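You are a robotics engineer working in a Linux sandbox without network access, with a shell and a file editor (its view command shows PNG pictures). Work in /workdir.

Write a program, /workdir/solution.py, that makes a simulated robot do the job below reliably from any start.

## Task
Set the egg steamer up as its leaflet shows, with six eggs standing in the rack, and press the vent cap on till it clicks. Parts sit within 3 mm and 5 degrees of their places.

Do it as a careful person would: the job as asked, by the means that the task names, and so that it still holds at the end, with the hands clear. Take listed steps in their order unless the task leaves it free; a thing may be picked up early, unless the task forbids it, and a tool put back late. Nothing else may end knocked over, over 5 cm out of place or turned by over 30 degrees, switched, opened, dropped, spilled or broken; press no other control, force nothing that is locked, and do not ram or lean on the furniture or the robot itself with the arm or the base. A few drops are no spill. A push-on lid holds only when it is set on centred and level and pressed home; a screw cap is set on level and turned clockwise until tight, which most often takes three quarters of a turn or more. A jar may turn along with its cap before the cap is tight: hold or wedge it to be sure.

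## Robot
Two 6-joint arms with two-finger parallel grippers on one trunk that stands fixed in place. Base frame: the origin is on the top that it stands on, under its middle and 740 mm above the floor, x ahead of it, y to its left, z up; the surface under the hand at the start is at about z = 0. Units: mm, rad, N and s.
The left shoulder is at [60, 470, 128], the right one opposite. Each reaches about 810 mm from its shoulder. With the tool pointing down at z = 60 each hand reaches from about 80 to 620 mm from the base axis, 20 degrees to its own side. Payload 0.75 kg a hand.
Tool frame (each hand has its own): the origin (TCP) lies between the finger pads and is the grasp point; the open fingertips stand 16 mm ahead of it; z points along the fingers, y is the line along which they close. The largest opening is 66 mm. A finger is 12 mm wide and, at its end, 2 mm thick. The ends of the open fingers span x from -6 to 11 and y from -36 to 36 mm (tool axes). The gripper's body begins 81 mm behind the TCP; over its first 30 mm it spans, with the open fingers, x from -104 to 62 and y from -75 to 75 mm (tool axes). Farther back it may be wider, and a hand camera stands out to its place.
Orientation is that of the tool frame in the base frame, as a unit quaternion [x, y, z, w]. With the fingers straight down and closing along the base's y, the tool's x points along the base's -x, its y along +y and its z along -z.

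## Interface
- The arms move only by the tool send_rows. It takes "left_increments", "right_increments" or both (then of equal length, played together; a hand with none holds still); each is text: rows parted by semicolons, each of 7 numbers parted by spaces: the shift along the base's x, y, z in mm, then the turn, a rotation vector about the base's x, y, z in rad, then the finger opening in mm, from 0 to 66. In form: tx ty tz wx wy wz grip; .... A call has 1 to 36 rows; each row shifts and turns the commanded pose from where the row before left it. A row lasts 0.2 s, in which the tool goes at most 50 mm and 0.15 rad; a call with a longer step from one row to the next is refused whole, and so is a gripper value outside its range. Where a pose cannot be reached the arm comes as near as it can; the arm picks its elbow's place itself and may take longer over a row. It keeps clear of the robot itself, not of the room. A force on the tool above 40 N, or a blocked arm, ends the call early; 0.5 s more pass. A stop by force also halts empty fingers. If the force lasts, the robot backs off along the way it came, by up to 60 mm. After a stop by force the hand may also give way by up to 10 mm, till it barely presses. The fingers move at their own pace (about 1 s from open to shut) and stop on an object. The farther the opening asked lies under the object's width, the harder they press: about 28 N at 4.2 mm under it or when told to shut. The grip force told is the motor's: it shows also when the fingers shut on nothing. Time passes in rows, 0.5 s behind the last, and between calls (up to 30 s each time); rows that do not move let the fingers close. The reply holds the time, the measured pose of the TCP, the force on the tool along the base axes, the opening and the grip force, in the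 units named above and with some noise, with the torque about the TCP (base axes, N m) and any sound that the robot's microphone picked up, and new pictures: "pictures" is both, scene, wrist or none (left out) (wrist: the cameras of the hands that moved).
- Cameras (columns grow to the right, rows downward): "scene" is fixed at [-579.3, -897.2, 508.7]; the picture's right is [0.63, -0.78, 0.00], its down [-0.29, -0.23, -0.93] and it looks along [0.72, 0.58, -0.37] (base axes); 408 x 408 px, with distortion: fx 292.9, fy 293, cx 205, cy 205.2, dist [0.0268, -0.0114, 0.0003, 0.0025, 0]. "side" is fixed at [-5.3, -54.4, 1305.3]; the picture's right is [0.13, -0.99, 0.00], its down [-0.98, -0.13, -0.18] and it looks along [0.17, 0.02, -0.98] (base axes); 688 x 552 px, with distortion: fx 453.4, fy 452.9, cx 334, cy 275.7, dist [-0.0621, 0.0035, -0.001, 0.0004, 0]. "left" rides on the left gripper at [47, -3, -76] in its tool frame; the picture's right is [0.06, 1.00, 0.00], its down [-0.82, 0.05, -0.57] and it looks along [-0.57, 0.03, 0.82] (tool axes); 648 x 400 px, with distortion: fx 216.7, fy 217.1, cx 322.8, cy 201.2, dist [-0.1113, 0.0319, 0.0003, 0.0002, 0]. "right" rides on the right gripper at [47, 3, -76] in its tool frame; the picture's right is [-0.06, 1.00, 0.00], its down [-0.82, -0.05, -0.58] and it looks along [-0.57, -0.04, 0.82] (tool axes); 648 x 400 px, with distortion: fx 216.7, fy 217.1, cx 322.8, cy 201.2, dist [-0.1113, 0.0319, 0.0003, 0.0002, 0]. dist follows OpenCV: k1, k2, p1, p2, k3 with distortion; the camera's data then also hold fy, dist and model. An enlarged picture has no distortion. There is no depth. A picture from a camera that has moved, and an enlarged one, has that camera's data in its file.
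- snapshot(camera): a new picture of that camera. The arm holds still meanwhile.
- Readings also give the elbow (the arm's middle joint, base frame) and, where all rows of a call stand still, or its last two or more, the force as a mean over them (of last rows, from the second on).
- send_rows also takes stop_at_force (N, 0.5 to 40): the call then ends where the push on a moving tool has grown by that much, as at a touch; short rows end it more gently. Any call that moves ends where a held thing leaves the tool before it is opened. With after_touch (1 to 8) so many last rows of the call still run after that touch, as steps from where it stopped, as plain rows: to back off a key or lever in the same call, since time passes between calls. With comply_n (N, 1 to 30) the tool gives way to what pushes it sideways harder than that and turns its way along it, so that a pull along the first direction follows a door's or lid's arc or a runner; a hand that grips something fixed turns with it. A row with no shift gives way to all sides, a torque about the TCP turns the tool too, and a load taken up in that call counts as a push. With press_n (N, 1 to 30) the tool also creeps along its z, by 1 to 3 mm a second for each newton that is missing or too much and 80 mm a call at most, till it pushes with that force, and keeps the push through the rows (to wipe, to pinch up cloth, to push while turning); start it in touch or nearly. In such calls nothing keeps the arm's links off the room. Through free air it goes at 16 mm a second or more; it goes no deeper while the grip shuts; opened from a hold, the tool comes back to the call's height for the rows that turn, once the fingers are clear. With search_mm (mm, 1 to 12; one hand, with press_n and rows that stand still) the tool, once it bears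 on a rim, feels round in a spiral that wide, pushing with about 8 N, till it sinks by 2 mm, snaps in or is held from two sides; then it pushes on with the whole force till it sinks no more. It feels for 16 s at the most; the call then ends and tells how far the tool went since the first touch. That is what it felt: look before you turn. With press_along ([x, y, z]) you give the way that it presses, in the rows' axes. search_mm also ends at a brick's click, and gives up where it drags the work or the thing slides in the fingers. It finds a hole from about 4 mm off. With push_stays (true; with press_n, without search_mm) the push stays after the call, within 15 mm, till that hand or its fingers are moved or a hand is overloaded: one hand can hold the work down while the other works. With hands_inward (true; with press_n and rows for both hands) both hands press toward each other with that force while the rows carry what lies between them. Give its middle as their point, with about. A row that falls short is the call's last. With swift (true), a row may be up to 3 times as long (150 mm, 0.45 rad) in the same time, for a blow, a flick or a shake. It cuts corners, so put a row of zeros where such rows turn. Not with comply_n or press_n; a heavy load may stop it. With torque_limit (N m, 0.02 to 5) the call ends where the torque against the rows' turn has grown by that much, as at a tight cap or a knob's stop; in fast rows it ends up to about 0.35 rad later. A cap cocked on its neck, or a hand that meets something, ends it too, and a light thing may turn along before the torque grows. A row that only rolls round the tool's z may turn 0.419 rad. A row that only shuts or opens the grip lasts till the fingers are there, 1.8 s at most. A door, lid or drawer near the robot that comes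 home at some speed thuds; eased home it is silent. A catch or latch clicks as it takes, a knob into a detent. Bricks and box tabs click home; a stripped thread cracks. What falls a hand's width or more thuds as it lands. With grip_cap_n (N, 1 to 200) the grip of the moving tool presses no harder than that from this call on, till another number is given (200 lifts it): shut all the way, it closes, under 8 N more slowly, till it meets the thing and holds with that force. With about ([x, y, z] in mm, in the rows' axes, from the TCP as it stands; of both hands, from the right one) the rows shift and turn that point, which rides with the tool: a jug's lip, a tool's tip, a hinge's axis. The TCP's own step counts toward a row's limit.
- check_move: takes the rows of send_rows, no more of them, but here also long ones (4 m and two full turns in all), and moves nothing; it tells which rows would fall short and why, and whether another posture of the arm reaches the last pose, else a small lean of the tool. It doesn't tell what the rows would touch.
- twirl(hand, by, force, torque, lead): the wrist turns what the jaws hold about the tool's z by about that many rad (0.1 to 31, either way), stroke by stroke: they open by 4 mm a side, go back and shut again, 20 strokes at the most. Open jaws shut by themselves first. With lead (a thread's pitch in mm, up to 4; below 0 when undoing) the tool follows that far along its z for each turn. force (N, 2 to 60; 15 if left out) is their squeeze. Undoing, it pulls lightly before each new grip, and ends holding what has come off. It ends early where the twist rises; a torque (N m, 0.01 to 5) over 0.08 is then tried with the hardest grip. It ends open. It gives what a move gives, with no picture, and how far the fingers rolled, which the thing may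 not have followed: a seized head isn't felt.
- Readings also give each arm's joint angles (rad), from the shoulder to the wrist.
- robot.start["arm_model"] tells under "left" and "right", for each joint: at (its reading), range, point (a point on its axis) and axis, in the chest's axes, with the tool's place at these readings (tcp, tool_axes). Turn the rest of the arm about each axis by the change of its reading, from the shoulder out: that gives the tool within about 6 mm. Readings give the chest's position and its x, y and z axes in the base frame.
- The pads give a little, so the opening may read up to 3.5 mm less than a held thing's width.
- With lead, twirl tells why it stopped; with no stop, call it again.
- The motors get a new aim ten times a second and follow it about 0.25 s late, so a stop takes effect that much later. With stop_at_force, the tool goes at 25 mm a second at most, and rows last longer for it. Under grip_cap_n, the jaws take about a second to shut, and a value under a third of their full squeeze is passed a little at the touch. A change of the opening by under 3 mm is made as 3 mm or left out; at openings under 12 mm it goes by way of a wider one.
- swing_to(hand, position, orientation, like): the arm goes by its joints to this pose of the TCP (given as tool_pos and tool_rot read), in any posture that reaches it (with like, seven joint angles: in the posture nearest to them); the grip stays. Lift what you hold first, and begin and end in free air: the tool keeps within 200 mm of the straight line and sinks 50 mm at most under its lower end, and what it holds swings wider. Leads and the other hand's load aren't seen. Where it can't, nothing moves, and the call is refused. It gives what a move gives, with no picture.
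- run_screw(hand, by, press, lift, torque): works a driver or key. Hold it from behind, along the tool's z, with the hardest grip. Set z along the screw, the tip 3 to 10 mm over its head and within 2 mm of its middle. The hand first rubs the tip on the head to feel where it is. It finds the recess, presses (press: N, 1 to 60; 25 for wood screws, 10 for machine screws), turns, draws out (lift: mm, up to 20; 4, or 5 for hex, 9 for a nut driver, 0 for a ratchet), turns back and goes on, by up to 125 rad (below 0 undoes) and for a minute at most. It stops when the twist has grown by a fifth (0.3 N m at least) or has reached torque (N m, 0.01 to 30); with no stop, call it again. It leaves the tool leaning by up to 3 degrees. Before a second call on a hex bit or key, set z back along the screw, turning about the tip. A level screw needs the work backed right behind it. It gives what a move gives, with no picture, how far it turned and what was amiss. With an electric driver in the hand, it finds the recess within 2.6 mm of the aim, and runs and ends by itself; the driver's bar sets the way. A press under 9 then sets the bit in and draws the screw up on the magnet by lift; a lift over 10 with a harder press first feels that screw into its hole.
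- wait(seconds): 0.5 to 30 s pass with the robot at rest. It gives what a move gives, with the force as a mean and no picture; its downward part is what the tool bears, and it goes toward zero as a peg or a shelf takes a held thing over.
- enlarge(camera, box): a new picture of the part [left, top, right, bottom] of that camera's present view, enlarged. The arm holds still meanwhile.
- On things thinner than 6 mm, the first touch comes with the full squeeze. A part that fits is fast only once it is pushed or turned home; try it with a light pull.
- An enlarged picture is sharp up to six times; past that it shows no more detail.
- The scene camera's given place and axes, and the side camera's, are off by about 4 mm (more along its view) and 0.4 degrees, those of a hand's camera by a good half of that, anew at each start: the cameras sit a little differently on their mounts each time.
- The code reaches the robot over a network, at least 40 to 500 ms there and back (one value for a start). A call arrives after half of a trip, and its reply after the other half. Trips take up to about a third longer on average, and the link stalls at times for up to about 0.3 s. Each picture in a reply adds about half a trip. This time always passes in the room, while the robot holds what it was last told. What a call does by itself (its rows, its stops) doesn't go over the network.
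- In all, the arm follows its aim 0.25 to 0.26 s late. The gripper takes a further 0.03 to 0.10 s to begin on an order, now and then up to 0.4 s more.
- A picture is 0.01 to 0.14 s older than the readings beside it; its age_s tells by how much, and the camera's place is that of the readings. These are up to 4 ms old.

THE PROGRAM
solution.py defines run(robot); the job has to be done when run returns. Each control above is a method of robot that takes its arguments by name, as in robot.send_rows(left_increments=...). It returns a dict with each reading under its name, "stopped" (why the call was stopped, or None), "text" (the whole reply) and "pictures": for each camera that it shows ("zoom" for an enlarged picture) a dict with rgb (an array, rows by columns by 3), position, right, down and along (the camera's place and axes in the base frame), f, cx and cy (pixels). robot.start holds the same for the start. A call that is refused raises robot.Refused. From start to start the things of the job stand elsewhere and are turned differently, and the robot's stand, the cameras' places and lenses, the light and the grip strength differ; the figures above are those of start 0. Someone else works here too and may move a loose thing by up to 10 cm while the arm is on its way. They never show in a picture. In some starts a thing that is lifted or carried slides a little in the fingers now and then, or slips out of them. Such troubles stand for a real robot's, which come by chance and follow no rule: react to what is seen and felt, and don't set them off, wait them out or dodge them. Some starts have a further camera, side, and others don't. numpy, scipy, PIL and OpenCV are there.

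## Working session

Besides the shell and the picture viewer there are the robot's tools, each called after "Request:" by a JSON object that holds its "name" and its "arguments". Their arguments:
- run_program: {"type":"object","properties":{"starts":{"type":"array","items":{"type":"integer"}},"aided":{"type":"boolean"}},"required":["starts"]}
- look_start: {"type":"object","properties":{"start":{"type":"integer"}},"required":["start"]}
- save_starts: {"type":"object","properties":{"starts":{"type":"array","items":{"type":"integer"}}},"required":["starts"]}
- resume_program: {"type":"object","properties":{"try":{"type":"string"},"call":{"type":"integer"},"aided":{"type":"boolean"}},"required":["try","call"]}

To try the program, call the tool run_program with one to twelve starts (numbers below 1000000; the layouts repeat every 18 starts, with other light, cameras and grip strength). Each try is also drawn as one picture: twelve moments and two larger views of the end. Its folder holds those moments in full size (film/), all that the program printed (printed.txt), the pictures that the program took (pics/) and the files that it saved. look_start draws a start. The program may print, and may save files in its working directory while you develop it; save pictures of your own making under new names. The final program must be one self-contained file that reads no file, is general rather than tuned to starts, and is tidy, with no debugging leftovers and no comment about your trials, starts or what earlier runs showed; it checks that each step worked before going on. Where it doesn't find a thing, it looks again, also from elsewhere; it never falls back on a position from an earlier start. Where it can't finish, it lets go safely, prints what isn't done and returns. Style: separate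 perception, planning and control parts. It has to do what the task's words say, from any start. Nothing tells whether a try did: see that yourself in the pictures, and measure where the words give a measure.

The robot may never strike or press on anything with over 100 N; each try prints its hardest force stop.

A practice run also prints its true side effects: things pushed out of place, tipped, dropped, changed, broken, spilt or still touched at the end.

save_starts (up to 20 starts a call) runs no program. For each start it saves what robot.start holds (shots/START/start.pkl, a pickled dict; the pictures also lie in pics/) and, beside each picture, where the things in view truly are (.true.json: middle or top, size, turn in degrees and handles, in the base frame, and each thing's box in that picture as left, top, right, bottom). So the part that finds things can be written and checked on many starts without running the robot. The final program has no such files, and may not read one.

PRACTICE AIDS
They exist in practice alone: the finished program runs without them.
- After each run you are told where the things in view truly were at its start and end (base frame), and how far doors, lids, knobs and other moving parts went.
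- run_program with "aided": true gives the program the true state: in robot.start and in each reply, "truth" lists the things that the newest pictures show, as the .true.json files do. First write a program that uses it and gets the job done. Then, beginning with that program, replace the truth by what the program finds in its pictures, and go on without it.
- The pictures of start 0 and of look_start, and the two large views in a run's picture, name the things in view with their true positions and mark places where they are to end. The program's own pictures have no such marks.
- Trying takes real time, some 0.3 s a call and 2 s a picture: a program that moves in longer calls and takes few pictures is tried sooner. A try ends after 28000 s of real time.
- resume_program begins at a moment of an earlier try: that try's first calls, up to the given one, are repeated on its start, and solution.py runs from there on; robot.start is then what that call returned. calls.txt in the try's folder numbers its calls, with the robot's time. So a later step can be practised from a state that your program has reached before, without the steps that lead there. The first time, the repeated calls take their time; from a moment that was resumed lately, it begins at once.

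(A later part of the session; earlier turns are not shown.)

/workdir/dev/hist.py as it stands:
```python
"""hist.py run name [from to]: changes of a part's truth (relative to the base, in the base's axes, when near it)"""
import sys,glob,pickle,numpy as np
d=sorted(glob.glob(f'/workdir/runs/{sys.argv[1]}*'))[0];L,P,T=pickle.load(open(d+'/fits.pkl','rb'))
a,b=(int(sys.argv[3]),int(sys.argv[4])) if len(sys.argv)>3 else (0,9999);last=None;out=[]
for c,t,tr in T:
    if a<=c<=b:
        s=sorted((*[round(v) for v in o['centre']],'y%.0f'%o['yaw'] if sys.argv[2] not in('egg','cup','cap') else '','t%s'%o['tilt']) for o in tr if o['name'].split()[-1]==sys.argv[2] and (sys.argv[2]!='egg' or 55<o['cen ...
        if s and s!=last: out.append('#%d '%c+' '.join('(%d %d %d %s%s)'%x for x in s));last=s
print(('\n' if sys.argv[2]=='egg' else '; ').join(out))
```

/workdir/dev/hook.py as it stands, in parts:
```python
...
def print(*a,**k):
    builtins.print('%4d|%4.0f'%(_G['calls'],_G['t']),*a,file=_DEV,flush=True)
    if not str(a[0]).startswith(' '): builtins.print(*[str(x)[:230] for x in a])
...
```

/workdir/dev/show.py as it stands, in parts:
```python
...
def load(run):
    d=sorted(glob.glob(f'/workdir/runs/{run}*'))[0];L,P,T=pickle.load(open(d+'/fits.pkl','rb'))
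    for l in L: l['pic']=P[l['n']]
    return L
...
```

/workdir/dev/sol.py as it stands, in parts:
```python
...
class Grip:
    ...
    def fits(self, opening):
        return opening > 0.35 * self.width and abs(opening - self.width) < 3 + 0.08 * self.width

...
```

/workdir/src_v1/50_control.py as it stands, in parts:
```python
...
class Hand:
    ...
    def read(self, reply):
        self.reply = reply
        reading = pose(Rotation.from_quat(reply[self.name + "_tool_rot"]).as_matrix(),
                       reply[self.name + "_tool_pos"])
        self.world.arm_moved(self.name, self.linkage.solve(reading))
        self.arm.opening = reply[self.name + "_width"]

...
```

Request:
{"name": "run_program", "arguments": {"starts": [7206,7207,7208,7209,7212,7213,7217,91804,91802,91810,91816,91814], "aided": true}}

```text
start 7206: the program ran to its end; ended at 903 s after 402 calls; force stops 0; side effects: none; picture: runs/041_start7206/film.png
truly, at the start (base frame, mm): steamer base middle [235.0, 15.0, 26.0], turned -98.0 degrees; water dish middle [211.0, 248.0, 10.0], turned -91.0 degrees; egg rack middle [457.0, 241.0, 17.0], turned -93.0 degrees; clear collar middle [148.0, -236.0, 30.0], turned -12.0 degrees; upper tier middle [417.0, -233.0, 18.0], turned 84.0 degrees; omelette cup middle [504.0, -481.0, 13.0], turned 101.0 degrees; omelette cup middle [210.0, -384.0, 13.0], turned -158.0 degrees; steamer lid middle [435.0, 13.0, 32.0], turned -101.0 degrees; white egg middle [288.0, 456.0, 36.0], turned 3.0 degrees; white egg middle [197.0, 398.0, 28.0], turned -38.0 degrees; white egg middle [406.0, 462.0, 36.0], turned 3.0 degrees; white egg middle [290.0, 398.0, 36.0], turned 3.0 degrees; white egg middle [349.0, 401.0, 36.0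], turned 3.0 degrees; white egg middle [589.0, 344.0, 28.0], turned 69.0 degrees; vent cap middle [220.0, -504.0, 8.0], turned 177.0 degrees; wooden egg stand middle [348.0, 430.0, 11.0], turned 3.0 degrees
truly, at the end (base frame, mm): steamer base middle [235.0, 15.0, 26.0], turned -98.0 degrees; water dish middle [238.0, 15.0, 31.0], turned -97.0 degrees; egg rack middle [237.0, 15.0, 60.0], turned -97.0 degrees; clear collar middle [237.0, 14.0, 73.0], turned -98.0 degrees; upper tier middle [237.0, 13.0, 114.0], turned 82.0 degrees; omelette cup middle [231.0, -37.0, 113.0], turned -131.0 degrees; omelette cup middle [244.0, 62.0, 113.0], turned 27.0 degrees; steamer lid middle [237.0, 14.0, 139.0], turned -98.0 degrees; white egg middle [266.0, 11.0, 62.0], turned -7.0 degrees; white egg middle [201.0, -40.0, 62.0], turned -124.0 degrees; white egg middle [216.0, 77.0, 63.0], turned -111.0 degrees; white egg middle [259.0, -47.0, 61.0], turned -7.0 degrees; white egg middle [209.0, 18.0, 63.0], turned 100.0 degrees; white egg middle [273.0, 70.0, 62.0], turned 150.0 degrees; vent cap middle [237.0, 14.0, 169.0], turned 4.0 degrees; whipper bowl middle [280.0, 695.0, 38.0], turned -90.0 degrees
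Trying again, as the clear collar is not where it was seen.
The steamer is set up and its vent cap has clicked.
cpu 157 t 903 calls 402

start 7207: the program ran to its end; ended at 1031 s after 425 calls; force stops 0; side effects: none; picture: runs/041_start7207/film.png
truly, at the start (base frame, mm): steamer base middle [173.0, -60.0, 26.0], turned -104.0 degrees; water dish middle [268.0, 175.0, 10.0], turned -89.0 degrees; egg rack middle [425.0, 185.0, 17.0], turned -92.0 degrees; clear collar middle [166.0, -309.0, 30.0], turned 161.0 degrees; upper tier middle [404.0, -302.0, 18.0], turned -87.0 degrees; omelette cup middle [204.0, -486.0, 13.0], turned 121.0 degrees; omelette cup middle [430.0, -504.0, 13.0], turned 48.0 degrees; steamer lid middle [409.0, -59.0, 32.0], turned 106.0 degrees; white egg middle [131.0, 341.0, 28.0], turned 69.0 degrees; white egg middle [569.0, 316.0, 28.0], turned 87.0 degrees; white egg middle [399.0, 404.0, 36.0], turned 0.0 degrees; white egg middle [117.0, 181.0, 28.0], turned -17.0 degrees; white egg middle [340.0, 346.0, 36.0], turned 0.0 degrees; white egg middle [600.0, 228.0, 28.0], turned -117.0 degrees; vent cap middle [641.0, -415.0, 8.0], turned -108.0 degrees; wooden egg stand middle [340.0, 375.0, 11.0], turned 0.0 degrees
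truly, at the end (base frame, mm): steamer base middle [173.0, -60.0, 26.0], turned -104.0 degrees; water dish middle [175.0, -60.0, 31.0], turned -104.0 degrees; egg rack middle [175.0, -61.0, 60.0], turned -105.0 degrees; clear collar middle [175.0, -61.0, 73.0], turned -104.0 degrees; upper tier middle [175.0, -62.0, 114.0], turned -104.0 degrees; omelette cup middle [187.0, -13.0, 113.0], turned -166.0 degrees; omelette cup middle [164.0, -111.0, 113.0], turned 139.0 degrees; steamer lid middle [175.0, -63.0, 139.0], turned 76.0 degrees; white egg middle [189.0, -126.0, 62.0], turned -48.0 degrees; white egg middle [162.0, 3.0, 63.0], turned 148.0 degrees; white egg middle [147.0, -54.0, 63.0], turned 121.0 degrees; white egg middle [133.0, -111.0, 61.0], turned -75.0 degrees; white egg middle [204.0, -69.0, 63.0], turned 31.0 degrees; white egg middle [218.0, -11.0, 63.0], turned -175.0 degrees; vent cap middle [175.0, -63.0, 169.0], turned -43.0 degrees; whipper bowl middle [280.0, 645.0, 38.0], turned -90.0 degrees
The steamer is set up and its vent cap has clicked.
cpu 164 t 1031 calls 425

start 7208: the program ran to its end; ended at 859 s after 388 calls; force stops 0; side effects: none; picture: runs/041_start7208/film.png
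truly, at the start (base frame, mm): steamer base middle [258.0, -31.0, 26.0], turned -4.0 degrees; water dish middle [209.0, 147.0, 10.0], turned -2.0 degrees; egg rack middle [414.0, 197.0, 17.0], turned -94.0 degrees; clear collar middle [165.0, -245.0, 30.0], turned 12.0 degrees; upper tier middle [421.0, -351.0, 18.0], turned -88.0 degrees; omelette cup middle [259.0, -405.0, 13.0], turned -102.0 degrees; omelette cup middle [358.0, -537.0, 13.0], turned -66.0 degrees; steamer lid middle [455.0, -50.0, 32.0], turned -90.0 degrees; white egg middle [94.0, 338.0, 28.0], turned -43.0 degrees; white egg middle [351.0, 425.0, 36.0], turned -2.0 degrees; white egg middle [410.0, 423.0, 36.0], turned -2.0 degrees; white egg middle [200.0, 299.0, 28.0], turned -56.0 degrees; white egg middle [522.0, 340.0, 28.0], turned -112.0 degrees; white egg middle [408.0, 365.0, 36.0], turned -2.0 degrees; vent cap middle [581.0, -481.0, 8.0], turned -31.0 degrees; steamer leaflet middle [639.0, -50.0, 133.0], turned -90.0 degrees
truly, at the end (base frame, mm): steamer base middle [258.0, -31.0, 26.0], turned -4.0 degrees; water dish middle [258.0, -29.0, 31.0], turned -5.0 degrees; egg rack middle [257.0, -28.0, 60.0], turned -4.0 degrees; clear collar middle [257.0, -29.0, 73.0], turned -4.0 degrees; upper tier middle [257.0, -30.0, 114.0], turned -4.0 degrees; omelette cup middle [207.0, -25.0, 113.0], turned 15.0 degrees; omelette cup middle [307.0, -33.0, 113.0], turned -13.0 degrees; steamer lid middle [257.0, -29.0, 139.0], turned 175.0 degrees; white egg middle [314.0, -62.0, 62.0], turned 176.0 degrees; white egg middle [260.0, 0.0, 63.0], turned 129.0 degrees; white egg middle [318.0, -4.0, 61.0], turned -64.0 degrees; white egg middle [196.0, -53.0, 61.0], turned -64.0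 degrees; white egg middle [255.0, -57.0, 62.0], turned -35.0 degrees; white egg middle [201.0, 5.0, 63.0], turned -142.0 degrees; vent cap middle [257.0, -29.0, 169.0], turned -20.0 degrees; whipper bowl middle [280.0, 645.0, 38.0], turned -90.0 degrees
Trying again, as the egg rack is not in its place.
The steamer is set up and its vent cap has clicked.
cpu 160 t 859 calls 388

start 7209: the program ran to its end; ended at 867 s after 414 calls; force stops 0; side effects: none; picture: runs/041_start7209/film.png
truly, at the start (base frame, mm): steamer base middle [193.0, 57.0, 26.0], turned 176.0 degrees; water dish middle [228.0, 262.0, 10.0], turned -93.0 degrees; egg rack middle [384.0, 266.0, 17.0], turned -91.0 degrees; clear collar middle [128.0, -211.0, 30.0], turned 16.0 degrees; upper tier middle [385.0, -211.0, 18.0], turned -92.0 degrees; omelette cup middle [187.0, -373.0, 13.0], turned 17.0 degrees; omelette cup middle [255.0, -486.0, 13.0], turned -93.0 degrees; steamer lid middle [410.0, 27.0, 32.0], turned -91.0 degrees; white egg middle [14.0, 330.0, 28.0], turned -162.0 degrees; white egg middle [255.0, 518.0, 36.0], turned 7.0 degrees; white egg middle [314.0, 526.0, 36.0], turned 7.0 degrees; white egg middle [16.0, 180.0, 28.0], turned -110.0 degrees; white egg middle [573.0, 422.0, 28.0], turned 42.0 degrees; white egg middle [94.0, 281.0, 28.0], turned 92.0 degrees; vent cap middle [354.0, -414.0, 8.0], turned 31.0 degrees; steamer leaflet middle [589.0, 50.0, 133.0], turned -90.0 degrees
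truly, at the end (base frame, mm): steamer base middle [193.0, 57.0, 26.0], turned 176.0 degrees; water dish middle [193.0, 54.0, 31.0], turned -4.0 degrees; egg rack middle [192.0, 54.0, 60.0], turned -4.0 degrees; clear collar middle [192.0, 54.0, 73.0], turned -4.0 degrees; upper tier middle [192.0, 53.0, 114.0], turned -4.0 degrees; omelette cup middle [142.0, 57.0, 113.0], turned 31.0 degrees; omelette cup middle [243.0, 49.0, 113.0], turned 54.0 degrees; steamer lid middle [192.0, 53.0, 139.0], turned 176.0 degrees; white egg middle [136.0, 88.0, 62.0], turned -154.0 degrees; white egg middle [249.0, 21.0, 62.0], turned 152.0 degrees; white egg middle [195.0, 83.0, 62.0], turned -178.0 degrees; white egg middle [131.0, 30.0, 62.0], turned -65.0 degrees; white egg middle [253.0, 79.0, 62.0], turned 145.0 degrees; white egg middle [190.0, 26.0, 61.0], turned 86.0 degrees; vent cap middle [192.0, 53.0, 169.0], turned -152.0 degrees; whipper bowl middle [230.0, 745.0, 38.0], turned -90.0 degrees
The steamer is set up and its vent cap has clicked.
cpu 156 t 867 calls 414

start 7212: the program ran to its end; ended at 1211 s after 509 calls; force stops 0; side effects: none; picture: runs/041_start7212/film.png
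truly, at the start (base frame, mm): steamer base middle [210.0, -5.0, 26.0], turned 155.0 degrees; water dish middle [276.0, 223.0, 10.0], turned -90.0 degrees; egg rack middle [413.0, 249.0, 17.0], turned -89.0 degrees; clear collar middle [275.0, -240.0, 30.0], turned -92.0 degrees; upper tier middle [443.0, -230.0, 18.0], turned -89.0 degrees; omelette cup middle [149.0, -327.0, 13.0], turned 157.0 degrees; omelette cup middle [429.0, -399.0, 13.0], turned 74.0 degrees; steamer lid middle [440.0, -1.0, 32.0], turned -85.0 degrees; white egg middle [93.0, 275.0, 28.0], turned -83.0 degrees; white egg middle [535.0, 404.0, 28.0], turned -177.0 degrees; white egg middle [574.0, 297.0, 28.0], turned 159.0 degrees; white egg middle [281.0, 396.0, 36.0], turned 0.0 degrees; white egg middle [106.0, 155.0, 28.0], turned 19.0 degrees; white egg middle [399.0, 524.0, 28.0], turned 8.0 degrees; vent cap middle [221.0, -427.0, 8.0], turned -41.0 degrees; steamer leaflet middle [640.0, -30.0, 133.0], turned -89.0 degrees
truly, at the end (base frame, mm): steamer base middle [210.0, -5.0, 26.0], turned 155.0 degrees; water dish middle [209.0, -7.0, 31.0], turned -25.0 degrees; egg rack middle [208.0, -7.0, 60.0], turned -25.0 degrees; clear collar middle [208.0, -7.0, 73.0], turned -25.0 degrees; upper tier middle [208.0, -8.0, 114.0], turned -25.0 degrees; omelette cup middle [163.0, 14.0, 113.0], turned -172.0 degrees; omelette cup middle [254.0, -29.0, 113.0], turned -103.0 degrees; steamer lid middle [209.0, -7.0, 139.0], turned -25.0 degrees; white egg middle [196.0, -33.0, 62.0], turned -80.0 degrees; white egg middle [220.0, 20.0, 62.0], turned -144.0 degrees; white egg middle [274.0, -5.0, 63.0], turned -100.0 degrees; white egg middle [142.0, -8.0, 63.0], turned -69.0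 degrees; white egg middle [249.0, -58.0, 62.0], turned 34.0 degrees; white egg middle [167.0, 44.0, 62.0], turned -139.0 degrees; vent cap middle [209.0, -7.0, 169.0], turned 5.0 degrees; whipper bowl middle [280.0, 695.0, 38.0], turned -90.0 degrees
Trying again, as the left hand was stopped in row 8 (left hand): the held thing left the tool; the commanded pose is now the measured one.
Trying again, as the egg rack is not where it was seen.
Trying again, as the egg rack is not in its place.
Trying again, as the left hand came down on something.
The steamer is set up and its vent cap has clicked.
cpu 191 t 1211 calls 509

start 7213: the program ran to its end; ended at 1057 s after 558 calls; force stops 0; side effects: none; picture: runs/041_start7213/film.png
truly, at the start (base frame, mm): steamer base middle [190.0, -130.0, 26.0], turned 3.0 degrees; water dish middle [145.0, 66.0, 10.0], turned 85.0 degrees; egg rack middle [429.0, 118.0, 17.0], turned -88.0 degrees; clear collar middle [239.0, -366.0, 30.0], turned -89.0 degrees; upper tier middle [451.0, -372.0, 18.0], turned -101.0 degrees; omelette cup middle [132.0, -598.0, 13.0], turned 0.0 degrees; omelette cup middle [296.0, -555.0, 13.0], turned 11.0 degrees; steamer lid middle [421.0, -100.0, 32.0], turned -99.0 degrees; white egg middle [281.0, 354.0, 36.0], turned 0.0 degrees; white egg middle [554.0, 292.0, 28.0], turned -156.0 degrees; white egg middle [307.0, 220.0, 28.0], turned -129.0 degrees; white egg middle [235.0, 205.0, 28.0], turned 159.0 degrees; white egg middle [108.0, 215.0, 28.0], turned 131.0 degrees; white egg middle [399.0, 296.0, 36.0], turned 0.0 degrees; vent cap middle [373.0, -521.0, 8.0], turned -150.0 degrees; steamer leaflet middle [641.0, -30.0, 133.0], turned -91.0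 degrees
truly, at the end (base frame, mm): steamer base middle [190.0, -130.0, 26.0], turned 3.0 degrees; water dish middle [189.0, -127.0, 31.0], turned 3.0 degrees; egg rack middle [190.0, -128.0, 60.0], turned 3.0 degrees; clear collar middle [189.0, -129.0, 73.0], turned -177.0 degrees; upper tier middle [190.0, -129.0, 114.0], turned 3.0 degrees; omelette cup middle [139.0, -132.0, 113.0], turned 125.0 degrees; omelette cup middle [239.0, -127.0, 113.0], turned 168.0 degrees; steamer lid middle [190.0, -130.0, 139.0], turned 3.0 degrees; white egg middle [188.0, -99.0, 63.0], turned 48.0 degrees; white egg middle [250.0, -154.0, 62.0], turned -58.0 degrees; white egg middle [191.0, -157.0, 62.0], turned 67.0 degrees; white egg middle [132.0, -160.0, 61.0], turned 63.0 degrees; white egg middle [247.0, -96.0, 62.0], turned 62.0 degrees; white egg middle [129.0, -102.0, 61.0], turned 93.0 degrees; vent cap middle [190.0, -130.0, 169.0], turned -57.0 degrees; whipper base middle [299.0, 800.0, 72.0], turned -90.0 degrees
Trying again, as the egg was not plainly standing where it was seen.
Trying again, as the egg was not plainly standing where it was seen.
The steamer is set up and its vent cap has clicked.
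cpu 226 t 1057 calls 558

start 7217: the program ran to its end; ended at 916 s after 418 calls; force stops 0; side effects: none; picture: runs/041_start7217/film.png
truly, at the start (base frame, mm): steamer base middle [207.0, -49.0, 26.0], turned 23.0 degrees; water dish middle [261.0, 211.0, 10.0], turned -93.0 degrees; egg rack middle [437.0, 234.0, 17.0], turned -76.0 degrees; clear collar middle [126.0, -285.0, 30.0], turned -179.0 degrees; upper tier middle [440.0, -260.0, 18.0], turned -82.0 degrees; omelette cup middle [345.0, -502.0, 13.0], turned 63.0 degrees; omelette cup middle [258.0, -426.0, 13.0], turned -84.0 degrees; steamer lid middle [440.0, -9.0, 32.0], turned -94.0 degrees; white egg middle [81.0, 264.0, 28.0], turned 80.0 degrees; white egg middle [336.0, 472.0, 36.0], turned -3.0 degrees; white egg middle [73.0, 140.0, 28.0], turned 78.0 degrees; white egg middle [586.0, 384.0, 28.0], turned -144.0 degrees; white egg middle [333.0, 414.0, 36.0], turned -3.0 degrees; white egg middle [392.0, 411.0, 36.0], turned -3.0 degrees; vent cap middle [362.0, -413.0, 8.0], turned 105.0 degrees; wooden egg stand middle [335.0, 443.0, 11.0], turned -3.0 degrees
truly, at the end (base frame, mm): steamer base middle [207.0, -49.0, 26.0], turned 23.0 degrees; water dish middle [205.0, -48.0, 31.0], turned 23.0 degrees; egg rack middle [206.0, -47.0, 60.0], turned -157.0 degrees; clear collar middle [206.0, -48.0, 73.0], turned -157.0 degrees; upper tier middle [206.0, -48.0, 114.0], turned 23.0 degrees; omelette cup middle [160.0, -68.0, 113.0], turned 87.0 degrees; omelette cup middle [251.0, -28.0, 113.0], turned -61.0 degrees; steamer lid middle [206.0, -49.0, 139.0], turned 23.0 degrees; white egg middle [141.0, -43.0, 62.0], turned 84.0 degrees; white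 egg middle [217.0, -74.0, 63.0], turned -115.0 degrees; white egg middle [163.0, -97.0, 61.0], turned 23.0 degrees; white egg middle [249.0, 2.0, 62.0], turned -31.0 degrees; white egg middle [195.0, -21.0, 62.0], turned -38.0 degrees; white egg middle [272.0, -51.0, 63.0], turned 155.0 degrees; vent cap middle [206.0, -49.0, 169.0], turned 173.0 degrees; whipper bowl middle [280.0, 695.0, 38.0], turned -90.0 degrees
Trying again, as the egg rack is not where it was seen.
The steamer is set up and its vent cap has clicked.
cpu 156 t 916 calls 418

start 91804: the program ran to its end; ended at 966 s after 457 calls; force stops 0; side effects: none; picture: runs/041_start91804/film.png
truly, at the start (base frame, mm): steamer base middle [243.0, 3.0, 26.0], turned -163.0 degrees; water dish middle [85.0, 216.0, 10.0], turned 172.0 degrees; egg rack middle [427.0, 234.0, 17.0], turned -98.0 degrees; clear collar middle [197.0, -274.0, 30.0], turned -137.0 degrees; upper tier middle [443.0, -261.0, 18.0], turned -89.0 degrees; omelette cup middle [281.0, -518.0, 13.0], turned -56.0 degrees; omelette cup middle [572.0, -479.0, 13.0], turned 95.0 degrees; steamer lid middle [455.0, 0.0, 32.0], turned -90.0 degrees; white egg middle [290.0, 285.0, 28.0], turned -38.0 degrees; white egg middle [332.0, 443.0, 36.0], turned -1.0 degrees; white egg middle [493.0, 402.0, 28.0], turned -167.0 degrees; white egg middle [273.0, 386.0, 36.0], turned -1.0 degrees; white egg middle [82.0, 345.0, 28.0], turned -14.0 degrees; white egg middle [391.0, 385.0, 36.0], turned -1.0 degrees; vent cap middle [407.0, -423.0, 8.0], turned -126.0 degrees; wooden egg stand middle [332.0, 414.0, 11.0], turned -1.0 degrees
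truly, at the end (base frame, mm): steamer base middle [243.0, 3.0, 26.0], turned -163.0 degrees; water dish middle [243.0, 0.0, 31.0], turned -163.0 degrees; egg rack middle [243.0, 0.0, 60.0], turned 17.0 degrees; clear collar middle [243.0, 0.0, 73.0], turned -163.0 degrees; upper tier middle [243.0, -1.0, 114.0], turned 17.0 degrees; omelette cup middle [195.0, -15.0, 113.0], turned 51.0 degrees; omelette cup middle [291.0, 13.0, 113.0], turned 160.0 degrees; steamer lid middle [243.0, 0.0, 139.0], turned 17.0 degrees; white egg middle [195.0, -45.0, 62.0], turned -70.0 degrees; white egg middle [234.0, 28.0, 63.0], turned -29.0 degrees; white egg middle [308.0, -10.0, 63.0], turned -153.0 degrees; white egg middle [178.0, 11.0, 61.0], turned -13.0 degrees; white egg middle [290.0, 46.0, 63.0], turned 92.0 degrees; white egg middle [251.0, -27.0, 63.0], turned -28.0 degrees; vent cap middle [243.0, 0.0, 169.0], turned -92.0 degrees; whipper bowl middle [280.0, 695.0, 38.0], turned -90.0 degrees
Trying again, as the left hand was out of reach.
The steamer is set up and its vent cap has clicked.
cpu 155 t 966 calls 457

start 91802: the program ran to its end; ended at 1166 s after 482 calls; force stops 0; side effects: none; picture: runs/041_start91802/film.png
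truly, at the start (base frame, mm): steamer base middle [231.0, -202.0, 26.0], turned 84.0 degrees; water dish middle [211.0, 10.0, 10.0], turned 0.0 degrees; egg rack middle [446.0, 18.0, 17.0], turned -83.0 degrees; clear collar middle [252.0, -451.0, 30.0], turned -81.0 degrees; upper tier middle [448.0, -449.0, 18.0], turned -92.0 degrees; omelette cup middle [138.0, -646.0, 13.0], turned 92.0 degrees; omelette cup middle [289.0, -665.0, 13.0], turned 80.0 degrees; steamer lid middle [447.0, -217.0, 32.0], turned -93.0 degrees; white egg middle [282.0, 267.0, 36.0], turned 2.0 degrees; white egg middle [516.0, 221.0, 28.0], turned 161.0 degrees; white egg middle [400.0, 271.0, 36.0], turned 2.0 degrees; white egg middle [284.0, 209.0, 36.0], turned 2.0 degrees; white egg middle [95.0, 206.0, 28.0], turned 58.0 degrees; white egg middle [402.0, 213.0, 36.0], turned 2.0 degrees; vent cap middle [436.0, -690.0, 8.0], turned -175.0 degrees; funnel middle [425.0, 407.0, 61.0], turned -90.0 degrees
truly, at the end (base frame, mm): steamer base middle [231.0, -202.0, 26.0], turned 84.0 degrees; water dish middle [228.0, -202.0, 31.0], turned 84.0 degrees; egg rack middle [228.0, -201.0, 60.0], turned -95.0 degrees; clear collar middle [229.0, -201.0, 73.0], turned 85.0 degrees; upper tier middle [229.0, -202.0, 114.0], turned -96.0 degrees; omelette cup middle [234.0, -152.0, 113.0], turned -141.0 degrees; omelette cup middle [223.0, -251.0, 113.0], turned -136.0 degrees; steamer lid middle [229.0, -202.0, 139.0], turned -96.0 degrees; white egg middle [252.0, -263.0, 62.0], turned -35.0 degrees; white egg middle [257.0, -204.0, 63.0], turned 66.0 degrees; white egg middle [199.0, -198.0, 62.0], turned 25.0 degrees; white egg middle [205.0, -139.0, 62.0], turned 85.0 degrees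; white egg middle [263.0, -145.0, 62.0], turned -126.0 degrees; white egg middle [194.0, -257.0, 61.0], turned -35.0 degrees; vent cap middle [229.0, -202.0, 169.0], turned -90.0 degrees; whipper base middle [298.0, 700.0, 72.0], turned -90.0 degrees
The steamer is set up and its vent cap has clicked.
cpu 187 t 1166 calls 482

start 91810: the program ran to its end; ended at 1182 s after 598 calls; force stops 0; side effects: none; picture: runs/041_start91810/film.png
truly, at the start (base frame, mm): steamer base middle [243.0, 9.0, 26.0], turned 176.0 degrees; water dish middle [177.0, 214.0, 10.0], turned 87.0 degrees; egg rack middle [377.0, 225.0, 17.0], turned -103.0 degrees; clear collar middle [178.0, -212.0, 30.0], turned 1.0 degrees; upper tier middle [500.0, -364.0, 18.0], turned -20.0 degrees; omelette cup middle [277.0, -339.0, 13.0], turned -57.0 degrees; omelette cup middle [278.0, -483.0, 13.0], turned -52.0 degrees; steamer lid middle [450.0, -69.0, 32.0], turned -90.0 degrees; white egg middle [290.0, 443.0, 36.0], turned -2.0 degrees; white egg middle [349.0, 441.0, 36.0], turned -2.0 degrees; white egg middle [98.0, 327.0, 22.0], turned 41.0 degrees; white egg middle [287.0, 385.0, 36.0], turned -2.0 degrees; white egg middle [175.0, 394.0, 28.0], turned 15.0 degrees; white egg middle [414.0, 524.0, 28.0], turned -94.0 degrees; vent cap middle [202.0, -430.0, 8.0], turned 99.0 degrees; wooden egg stand middle [348.0, 412.0, 11.0], turned -2.0 degrees
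truly, at the end (base frame, mm): steamer base middle [243.0, 9.0, 26.0], turned 176.0 degrees; water dish middle [242.0, 7.0, 31.0], turned 176.0 degrees; egg rack middle [242.0, 7.0, 60.0], turned -4.0 degrees; clear collar middle [242.0, 7.0, 73.0], turned -4.0 degrees; upper tier middle [242.0, 6.0, 114.0], turned -4.0 degrees; omelette cup middle [193.0, 9.0, 113.0], turned -75.0 degrees; omelette cup middle [293.0, 3.0, 113.0], turned -86.0 degrees; steamer lid middle [242.0, 6.0, 139.0], turned -4.0 degrees; white egg middle [299.0, -25.0, 61.0], turned -64.0 degrees; white egg middle [185.0, 40.0, 61.0], turned -124.0 degrees; white egg middle [303.0, 32.0, 61.0], turned 56.0 degrees; white egg middle [240.0, -22.0, 61.0], turned -34.0 degrees; white egg middle [181.0, -18.0, 61.0], turned 26.0 degrees; white egg middle [244.0, 36.0, 62.0], turned 145.0 degrees; vent cap middle [242.0, 6.0, 169.0], turned 48.0 degrees; whipper bowl middle [280.0, 695.0, 38.0], turned -90.0 degrees
Trying again, as the egg was not plainly standing where it was seen.
The steamer is set up and its vent cap has clicked.
cpu 197 t 1182 calls 598

start 91816: the program ran to its end; ended at 1101 s after 483 calls; force stops 0; side effects: none; picture: runs/041_start91816/film.png
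truly, at the start (base frame, mm): steamer base middle [263.0, -46.0, 26.0], turned -95.0 degrees; water dish middle [286.0, 200.0, 10.0], turned -91.0 degrees; egg rack middle [444.0, 200.0, 17.0], turned -90.0 degrees; clear collar middle [219.0, -301.0, 30.0], turned 93.0 degrees; upper tier middle [432.0, -297.0, 18.0], turned -99.0 degrees; omelette cup middle [204.0, -509.0, 13.0], turned -63.0 degrees; omelette cup middle [337.0, -521.0, 13.0], turned 129.0 degrees; steamer lid middle [440.0, -40.0, 32.0], turned -87.0 degrees; white egg middle [65.0, 280.0, 28.0], turned -135.0 degrees; white egg middle [339.0, 399.0, 36.0], turned 0.0 degrees; white egg middle [398.0, 399.0, 36.0], turned 0.0 degrees; white egg middle [483.0, 368.0, 28.0], turned -63.0 degrees; white egg middle [340.0, 341.0, 36.0], turned 0.0 degrees; white egg middle [171.0, 302.0, 28.0], turned -95.0 degrees; vent cap middle [463.0, -550.0, 8.0], turned -107.0 degrees; wooden egg stand middle [340.0, 370.0, 11.0], turned 0.0 degrees
truly, at the end (base frame, mm): steamer base middle [263.0, -46.0, 26.0], turned -95.0 degrees; water dish middle [265.0, -47.0, 31.0], turned 85.0 degrees; egg rack middle [265.0, -46.0, 60.0], turned -95.0 degrees; clear collar middle [265.0, -47.0, 73.0], turned 85.0 degrees; upper tier middle [265.0, -48.0, 114.0], turned -95.0 degrees; omelette cup middle [270.0, 3.0, 113.0], turned -23.0 degrees; omelette cup middle [261.0, -98.0, 113.0], turned -96.0 degrees; steamer lid middle [265.0, -47.0, 139.0], turned 86.0 degrees; white egg middle [289.0, -108.0, 63.0], turned 102.0 degrees; white egg middle [241.0, 15.0, 61.0], turned -65.0 degrees; white egg middle [299.0, 10.0, 61.0], turned 25.0 degrees; white egg middle [294.0, -49.0, 62.0], turned -65.0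 degrees; white egg middle [237.0, -44.0, 63.0], turned -50.0 degrees; white egg middle [232.0, -103.0, 63.0], turned -169.0 degrees; vent cap middle [265.0, -47.0, 169.0], turned -50.0 degrees; whipper bowl middle [280.0, 645.0, 38.0], turned -90.0 degrees
Trying again, as the egg cannot be set down as it is held.
Trying again, as the clear collar is not in its place.
The steamer is set up and its vent cap has clicked.
cpu 174 t 1100 calls 483

start 91814: the program ran to its end; ended at 997 s after 481 calls; force stops 0; side effects: none; picture: runs/041_start91814/film.png
truly, at the start (base frame, mm): steamer base middle [245.0, 20.0, 26.0], turned -102.0 degrees; water dish middle [181.0, 285.0, 10.0], turned 28.0 degrees; egg rack middle [423.0, 292.0, 17.0], turned -91.0 degrees; clear collar middle [100.0, -262.0, 30.0], turned -4.0 degrees; upper tier middle [439.0, -193.0, 18.0], turned -91.0 degrees; omelette cup middle [288.0, -445.0, 13.0], turned 166.0 degrees; omelette cup middle [412.0, -446.0, 13.0], turned 5.0 degrees; steamer lid middle [437.0, 66.0, 32.0], turned -87.0 degrees; white egg middle [281.0, 504.0, 36.0], turned 0.0 degrees; white egg middle [193.0, 444.0, 28.0], turned 25.0 degrees; white egg middle [572.0, 429.0, 28.0], turned -22.0 degrees; white egg middle [281.0, 446.0, 36.0], turned 0.0 degrees; white egg middle [340.0, 446.0, 36.0], turned 0.0 degrees; white egg middle [399.0, 446.0, 36.0], turned 0.0 degrees; vent cap middle [360.0, -380.0, 8.0], turned 101.0 degrees; steamer leaflet middle [639.0, 50.0, 133.0], turned -90.0 degrees
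truly, at the end (base frame, mm): steamer base middle [245.0, 20.0, 26.0], turned -102.0 degrees; water dish middle [248.0, 18.0, 31.0], turned -103.0 degrees; egg rack middle [247.0, 19.0, 60.0], turned -102.0 degrees; clear collar middle [247.0, 19.0, 73.0], turned -102.0 degrees; upper tier middle [246.0, 18.0, 114.0], turned -102.0 degrees; omelette cup middle [235.0, -32.0, 113.0], turned -104.0 degrees; omelette cup middle [256.0, 67.0, 113.0], turned -23.0 degrees; steamer lid middle [247.0, 19.0, 139.0], turned -102.0 degrees; white egg middle [275.0, 13.0, 62.0], turned -12.0 degrees; white egg middle [287.0, 71.0, 62.0], turned -33.0 degrees; white egg middle [231.0, 83.0, 62.0], turned 72.0 degrees; white egg middle [206.0, -32.0, 61.0], turned -42.0 degrees; white egg middle [263.0, -44.0, 63.0], turned -27.0 degrees; white egg middle [218.0, 25.0, 63.0], turned 94.0 degrees; vent cap middle [247.0, 19.0, 169.0], turned 73.0 degrees; whipper bowl middle [280.0, 745.0, 38.0], turned -90.0 degrees
The steamer is set up and its vent cap has clicked.
cpu 171 t 997 calls 481
```

```bash
cd /workdir; python dev/final.py 041; for r in 7212 91804 91816 7213; do echo == $r; grep -E "Trying|OFF|ADJUST|REPLY|RELAY" runs/041_start$r/dev.txt | cut -c1-150; done; for r in runs/041_*; do echo -n "$r "; python dev/hist.py $(basename $r) stand | awk -F';' '{print $1, $NF}'; done
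```

```text
041_start7206 eggs 62/t1 62/t1 63/t0 61/t0 63/t0 62/t2 | dish 0,1,31 t0 | rack 0,0,60 t0 | collar 1,0,73 t0 | tier 2,0,114 t0 | lid 1,0,139 t0 | cap 1,0,169 t0 | cups 113 t0 113 t0
041_start7207 eggs 62/t1 63/t0 63/t0 61/t0 63/t0 63/t1 | dish 0,0,31 t0 | rack 0,0,60 t0 | collar 0,0,73 t0 | tier 1,0,114 t0 | lid 2,1,139 t0 | cap 2,1,169 t0 | cups 113 t0 113 t0
041_start7208 eggs 62/t1 63/t1 61/t0 61/t0 62/t1 63/t1 | dish 0,0,31 t0 | rack -1,1,60 t0 | collar -1,0,73 t0 | tier -1,-1,114 t0 | lid -1,0,139 t0 | cap -1,0,169 t0 | cups 113 t0 113 t0
041_start7209 eggs 62/t1 62/t1 62/t0 62/t1 62/t1 61/t0 | dish 0,1,31 t0 | rack 1,1,60 t0 | collar 1,1,73 t0 | tier 1,2,114 t0 | lid 1,2,139 t0 | cap 1,2,169 t0 | cups 113 t0 113 t0
041_start7212 eggs 62/t2 62/t2 63/t1 63/t0 62/t1 62/t1 | dish 0,0,31 t0 | rack 1,1,60 t0 | collar 1,1,73 t0 | tier 1,2,114 t0 | lid 0,0,139 t0 | cap 0,0,169 t0 | cups 113 t0 113 t0
041_start7213 eggs 63/t0 62/t1 62/t1 61/t0 62/t2 61/t0 | dish -1,1,31 t0 | rack 0,0,60 t0 | collar -1,-1,73 t0 | tier 0,-1,114 t0 | lid 0,-2,139 t0 | cap 0,-2,169 t0 | cups 113 t0 113 t0
041_start7217 eggs 62/t1 63/t1 61/t0 62/t2 62/t1 63/t0 | dish -1,0,31 t0 | rack 0,0,60 t0 | collar -1,-1,73 t0 | tier -1,-1,114 t0 | lid -1,-2,139 t0 | cap -1,-2,169 t0 | cups 113 t0 113 t0
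041_start91802 eggs 62/t2 63/t1 62/t1 62/t3 62/t2 61/t0 | dish 0,1,31 t0 | rack 1,1,60 t0 | collar 1,0,73 t0 | tier 0,0,114 t0 | lid 0,0,139 t0 | cap 0,0,169 t0 | cups 113 t0 113 t0
041_start91804 eggs 62/t0 63/t1 63/t0 61/t0 63/t1 63/t1 | dish 1,1,31 t0 | rack 1,1,60 t0 | collar 1,1,73 t0 | tier 1,2,114 t0 | lid 1,1,139 t0 | cap 1,1,169 t0 | cups 113 t0 113 t0
041_start91810 eggs 61/t0 61/t0 61/t0 61/t0 61/t0 62/t1 | dish 1,0,31 t0 | rack 1,0,60 t0 | collar 1,0,73 t0 | tier 1,1,114 t0 | lid 1,1,139 t0 | cap 1,1,169 t0 | cups 113 t0 113 t0
041_start91814 eggs 62/t1 62/t1 62/t1 61/t0 63/t0 63/t0 | dish 1,1,31 t0 | rack 1,0,60 t0 | collar 1,0,73 t0 | tier 2,-1,114 t0 | lid 1,0,139 t0 | cap 1,0,169 t0 | cups 113 t0 113 t0
041_start91816 eggs 63/t1 61/t0 61/t0 62/t1 63/t0 63/t1 | dish 1,0,31 t0 | rack 0,0,60 t0 | collar 1,0,73 t0 | tier 2,0,114 t0 | lid 1,0,139 t0 | cap 1,0,169 t0 | cups 113 t0 113 t0
== 7212
  43| 124    REPLY stopped in row 8 (left hand): the held thing left the tool; the commanded pose is now the measured one {'stopped in row 8 (left han
  43| 124 Trying again, as the left hand was stopped in row 8 (left hand): the held thing left the tool; the commanded pose is now the measured one.
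  76| 190 Trying again, as the egg rack is not where it was seen.
 105| 253 Trying again, as the egg rack is not in its place.
 106| 258  ADJUST egg rack [ 1.  -0.4 43.2]
 186| 429  ADJUST egg rack [ 0.9 -2.1 43.4]
 245| 577 Trying again, as the left hand came down on something.
 281| 667  ADJUST egg rack [ 3.6 -2.5 43.3]
 503|1191    REPLY None {'heard': 'snap'} [-0.5, 0.5, 0.8] [3.6, 9.1, 12.8]
== 91804
 262| 532    REPLY None {'left hand out of reach, approached as far as the arm can': "row 3 (row 3: the arm would meet the robot's body; short by 10.0
 262| 532 Trying again, as the left hand was out of reach.
 296| 604  ADJUST egg rack [-0.7  1.1 43.4]
 451| 948    REPLY None {'heard': 'snap'} [0.0, -0.9, -0.1] [3.1, 9.6, 12.2]
== 91816
  89| 200 Trying again, as the egg cannot be set down as it is held.
 169| 391  ADJUST egg rack [ 1.3  0.5 43.3]
 322| 757 Trying again, as the clear collar is not in its place.
 323| 762  ADJUST egg rack [ 0.6  1.5 43.4]
 333| 781  ADJUST clear collar [-0.3  0.4 45. ]
 477|1084    REPLY None {'heard': 'snap'} [1.2, -0.8, 1.4] [3.7, 5.9, 10.6]
== 7213
  57| 129  PLAN egg rack [434. 118.   0.] left cost 18.0 tilt 0.00 RELAY [250.  50.   0.]
 108| 262 Trying again, as the egg was not plainly standing where it was seen.
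 262| 483  PLAN egg [552. 294.  25.] left cost 20.1 tilt 0.00 RELAY [250.   25.   25.5]
 370| 687 Trying again, as the egg was not plainly standing where it was seen.
 552|1042    REPLY None {'heard': 'snap'} [-0.8, -0.5, 0.6] [0.9, 2.8, 10.7]
runs/041_start7206 #20 (348 430 11 y3t0)  #183 (340 431 11 y2t0)
runs/041_start7207 #19 (340 375 11 y0t0)  #193 (335 376 11 y0t0)
runs/041_start7208 #49 (350 396 11 y-2t0)  #230 (343 397 11 y-1t0)
runs/041_start7209 #19 (259 489 11 y7t0)  #197 (258 489 11 y7t0)
runs/041_start7212 #20 (340 425 11 y0t0)  #213 (338 426 11 y-1t0)
runs/041_start7213 #30 (340 325 11 y0t0)  #331 (337 326 11 y0t0)
runs/041_start7217 #20 (335 443 11 y-3t0)  #230 (329 444 11 y-3t0)
runs/041_start91802 #19 (342 240 11 y2t0)  #326 (337 245 11 y2t0)
runs/041_start91804 #62 (332 414 11 y-1t0)  #194 (327 414 11 y-1t0)
runs/041_start91810 #21 (348 412 11 y-2t0)  #289 (341 413 11 y-3t0)
runs/041_start91814 #18 (340 475 11 y0t0)  #206 (330 476 11 y0t0)
runs/041_start91816 #20 (340 370 11 y0t0)  #275 (332 371 11 y0t0)
```

```bash
cd /workdir; cat dev/final.py | head -30; grep -E "misfit (upper tier|lid|clear collar|egg rack|vent cap)" runs/041_start7207/dev.txt runs/041_start7217/dev.txt | cut -c1-140; W=150 dev/lg 041_start7207 300 312 "tier|collar" | tail -22
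```

```text
"""final.py run-prefix...: last truth of each part relative to the base (base axes)"""
import sys,glob,pickle,numpy as np
for pre in sys.argv[1:]:
  for d in sorted(glob.glob(f'/workdir/runs/{pre}*')):
    try: L,P,T=pickle.load(open(d+'/fits.pkl','rb'))
    except Exception: continue
    last={};eggs=[]
    for c,t,tr in T:
        by={}
        for o in tr: by.setdefault(o['name'],[]).append(o)
        for k,v in by.items():
            if k=='white egg':
                v=[o for o in v if 55<o['centre'][2]<70]
                if len(v)>=len(last.get(k,[])): last[k]=v
            else: last[k]=v
    b=last['steamer base'][0];a=np.radians(b['yaw']);R=np.array([[np.cos(a),np.sin(a)],[-np.sin(a),np.cos(a)]])
    rel=lambda o:R@(np.array(o['centre'][:2])-b['centre'][:2])-(0,2)
    s=d.split('/')[-1]+' eggs '+' '.join('%d/t%d'%(o['centre'][2],o['tilt']) for o in last.get('white egg',[]))
    for k in ('water dish','egg rack','clear collar','upper tier','steamer lid','vent cap'):
        if k in last: o=last[k][0];s+=' | %s %.0f,%.0f,%d t%d'%(k.split()[1],*rel(o),o['centre'][2],o['tilt'])
    s+=' | cups '+' '.join('%d t%d'%(o['centre'][2],o['tilt']) for o in last.get('omelette cup',[]))
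    print(s.replace('-0,','0,'))
runs/041_start7207/dev.txt:  80| 211       misfit egg rack [ 0.4 -0.5] [-0.2  0.2  0.4]
runs/041_start7207/dev.txt: 297| 746       misfit clear collar [ 1. -0.] [0.9 0.1 9.7]
runs/041_start7207/dev.txt: 303| 758       misfit clear collar [ 0.5 -0. ] [ 0.4 -0.2  9.8]
runs/041_start7207/dev.txt: 325| 809       misfit upper tier [0.6 0.7] [-0.  -0.3  1.4]
runs/041_start7207/dev.txt: 394| 952       misfit lid [0.3 0.2] [-0.1 -0.1  1.2]
runs/041_start7207/dev.txt: 416|1006       misfit vent cap [ 0.3 -0.6] [0.2 0.1 6.4]
runs/041_start7217/dev.txt:  70| 158       misfit egg rack [0.6 0.1] [0.1 0.5 0.9]
runs/041_start7217/dev.txt: 297| 675       misfit clear collar [ 0.6 -1.6] [-0.   0.5  8.2]
runs/041_start7217/dev.txt: 319| 722       misfit upper tier [0.2 0.9] [0.2 0.1 1.7]
runs/041_start7217/dev.txt: 386| 848       misfit lid [ 0.4 -0.5] [0.  0.3 0.3]
runs/041_start7217/dev.txt: 407| 890       misfit vent cap [0.3 0.2] [0.3 0.2 7.2]
 303 #303 right collar held sc 0.79 wk 0.55 seen 0.17 [0 0 0] [0 0 0]
 303 #303 right collar held wide sc 0.80 wk 0.57 seen 0.17 [-0.1 -0.1 0] [-0.1 0 0]
 303 -> collar | err [4.9 -0.8 -0.5] lean 0 tt 0 ye 0.4
 303 misfit collar [0.5 0] [0.4 -0.2 9.8]
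 309 #309 right collar sc 0.74 wk 0.68 seen 0.58 [-0.3 0.1 -0.5] [0 0.3 0]
 309 -> collar | err [5 -0.2 -0.7] lean 0 tt 0 ye 0.3
 309 #309 right collar sc 0.74 wk 0.68 seen 0.58 [0 0 0] [0 0 0]
 309 #309 right collar wide sc 0.74 wk 0.69 seen 0.58 [0 0.1 -0.1] [-0.1 0.1 0]
 309 -> collar | err [5.1 -0.2 -0.7] lean 0 tt 0 ye 0.3
 309 SEATED collar [0.1 0.1 -0.5] [0.2 0] lean 0.3 yaw 0.0
 309 PLAN tier [411 -299 0] right cost 2.0 tilt 0.00 
 311 #311 right tier sc 0.73 wk 0.68 seen 0.91 [0.1 0.1 0.5] [-0.1 0 0]
 311 #311 right tier wide sc 0.76 wk 0.72 seen 0.92 [0.2 0.1 -0.1] [-0.8 -0.3 0]
 311 -> tier | err [7.5 2.8 -0.1] lean 0 tt 0 ye 1.2
```

```bash
cd /workdir; cat > dev/bias.py <<'EOF'
import sys,glob,pickle,re,numpy as np
rows={}
for pre in sys.argv[1:]:
  for d in sorted(glob.glob(f'/workdir/runs/{pre}*')):
    try: L,P,T=pickle.load(open(d+'/fits.pkl','rb'))
    except Exception: continue
    last={}
    for c,t,tr in T:
        for o in tr: last[o['name']]=o
    if 'vent cap' not in last or last['vent cap']['centre'][2]<160: continue
    b=last['steamer base'];a=np.radians(b['yaw']);R=np.array([[np.cos(a),-np.sin(a)],[np.sin(a),np.cos(a)]])
    c={k:np.array(last[k]['centre'][:2],float) for k in ('water dish','egg rack','clear collar','upper tier','steamer lid')}
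    c['base']=np.array(b['centre'][:2])+R@(0,2)
    txt=open(d+'/dev.txt').read()
    for k,s,n in (('water dish','base','water dish'),('egg rack','base','egg rack'),('clear collar','base','clear collar'),('upper tier','clear collar','upper tier'),('steamer lid','upper tier','lid'),('upper tier','base','upper tier'),('steamer lid','base','lid')):
        hand=re.findall(r'PLAN %s \[.*?\] (\w+)'%n,txt)[-1]
        u=c['base']-(60,470 if hand=='left' else -470);u/=np.linalg.norm(u);v=np.array([-u[1],u[0]])*(1 if hand=='right' else -1)
        o=c[k]-c[s]
        m=re.findall(r'SEATED %s \[(.*?)\]'%n,txt)
        e=np.linalg.norm(np.array(m[-1].split(),float)[:2]) if m else np.nan
        rows.setdefault((k,s),[]).append((o@u,o@v,np.linalg.norm(o),e,*(np.abs(R.T@o))))
for k,v in rows.items():
    v=np.array(v);print(k,len(v),'radial %.2f±%.2f tang %.2f±%.2f |o| mean %.2f max %.1f est %.2f'%(v[:,0].mean(),v[:,0].std(),v[:,1].mean(),v[:,1].std(),v[:,2].mean(),v[:,2].max(),np.nanmean(v[:,3])))
EOF
python dev/bias.py 037 038 039 040 041; grep -h "SEATED \(upper\|lid\)" runs/041_*/dev.txt | cut -c1-100
```

```text
('water dish', 'base') 27 radial 0.07±0.79 tang 0.04±0.67 |o| mean 0.96 max 1.9 est 0.67
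('egg rack', 'base') 27 radial -0.01±0.52 tang 0.45±0.49 |o| mean 0.69 max 1.5 est 0.39
('clear collar', 'base') 27 radial -0.60±0.44 tang 0.23±0.48 |o| mean 0.84 max 1.3 est 0.40
('upper tier', 'clear collar') 27 radial -0.68±0.61 tang -0.11±0.44 |o| mean 0.95 max 1.4 est 0.40
('steamer lid', 'upper tier') 27 radial -0.03±0.73 tang -0.12±0.48 |o| mean 0.69 max 1.4 est 0.43
('upper tier', 'base') 27 radial -1.28±0.64 tang 0.11±0.58 |o| mean 1.45 max 2.3 est 0.40
('steamer lid', 'base') 27 radial -0.59±0.96 tang 0.25±0.66 |o| mean 1.16 max 2.5 est 0.43
 286| 651  SEATED upper tier [-0.3  0.1  0.3] [0.5 1.9] lean 1.0 yaw -0.2
 361| 816  SEATED lid [-0.5  0.  -1. ] [ 0.6 -0.3] lean 0.5 yaw 0.1
 329| 819  SEATED upper tier [ 0.1 -0.1  0.6] [0.2 1.5] lean 0.7 yaw 0.0
 398| 961  SEATED lid [-0.4 -0.8 -1. ] [1.  0.2] lean 0.8 yaw -0.1
 293| 660  SEATED upper tier [ 0.1 -0.1  1.3] [0.1 2.7] lean 0.8 yaw 0.0
 359| 795  SEATED lid [ 0.5  0.4 -2.2] [ 0.7 -1.3] lean 0.6 yaw 0.0
 304| 650  SEATED upper tier [-0.1 -0.4  0.9] [0.6 1.7] lean 0.4 yaw 0.1
 384| 792  SEATED lid [ 0.5 -0.6 -1.8] [ 0.8 -1.3] lean 0.4 yaw -0.0
 395| 960  SEATED upper tier [-0.1  0.1  1.1] [0.3 2.7] lean 0.9 yaw 0.2
 467|1125  SEATED lid [-0.3 -0.3 -1.8] [ 0.5 -0.6] lean 0.8 yaw 0.0
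 462| 869  SEATED upper tier [-0.3 -0.4  1.4] [0.7 2.5] lean 0.8 yaw -0.2
 532|1002  SEATED lid [-0.5  0.3 -0.9] [ 0.7 -0.1] lean 0.6 yaw 0.1
 323| 730  SEATED upper tier [-0.1 -0.3  1.5] [0.3 2.6] lean 0.6 yaw 0.0
 390| 857  SEATED lid [-0.9  0.1 -1.9] [ 1.  -1.1] lean 0.6 yaw 0.2
 386| 977  SEATED upper tier [ 0.4 -0.1  1.7] [0.5 2.7] lean 0.6 yaw 0.1
 456|1108  SEATED lid [-0.1  0.1 -1.7] [ 0.3 -1. ] lean 0.5 yaw -0.2
 356| 742  SEATED upper tier [-0.1  0.1  1.1] [0.3 2.2] lean 0.6 yaw 0.1
 426| 894  SEATED lid [-0.1  0.2 -1.9] [ 0.2 -1.4] lean 0.3 yaw -0.0
 499| 960  SEATED upper tier [ 0.3 -0.1  1. ] [0.4 2.6] lean 1.0 yaw 0.1
 560|1097  SEATED lid [ 0.1 -0.2 -1.5] [ 0.4 -0.3] lean 1.0 yaw 0.2
 352| 730  SEATED upper tier [ 0.  -0.1 -0.3] [0.2 1.5] lean 1.0 yaw 0.1
 451| 928  SEATED lid [ 0.3  0.5 -0.6] [ 0.8 -0. ] lean 0.3 yaw -0.2
 374| 872  SEATED upper tier [-0.4 -0.1  0.5] [0.4 2.2] lean 1.1 yaw -0.0
 446|1022  SEATED lid [-0.2 -0.  -1.1] [ 0.4 -0.2] lean 0.8 yaw -0.2
```

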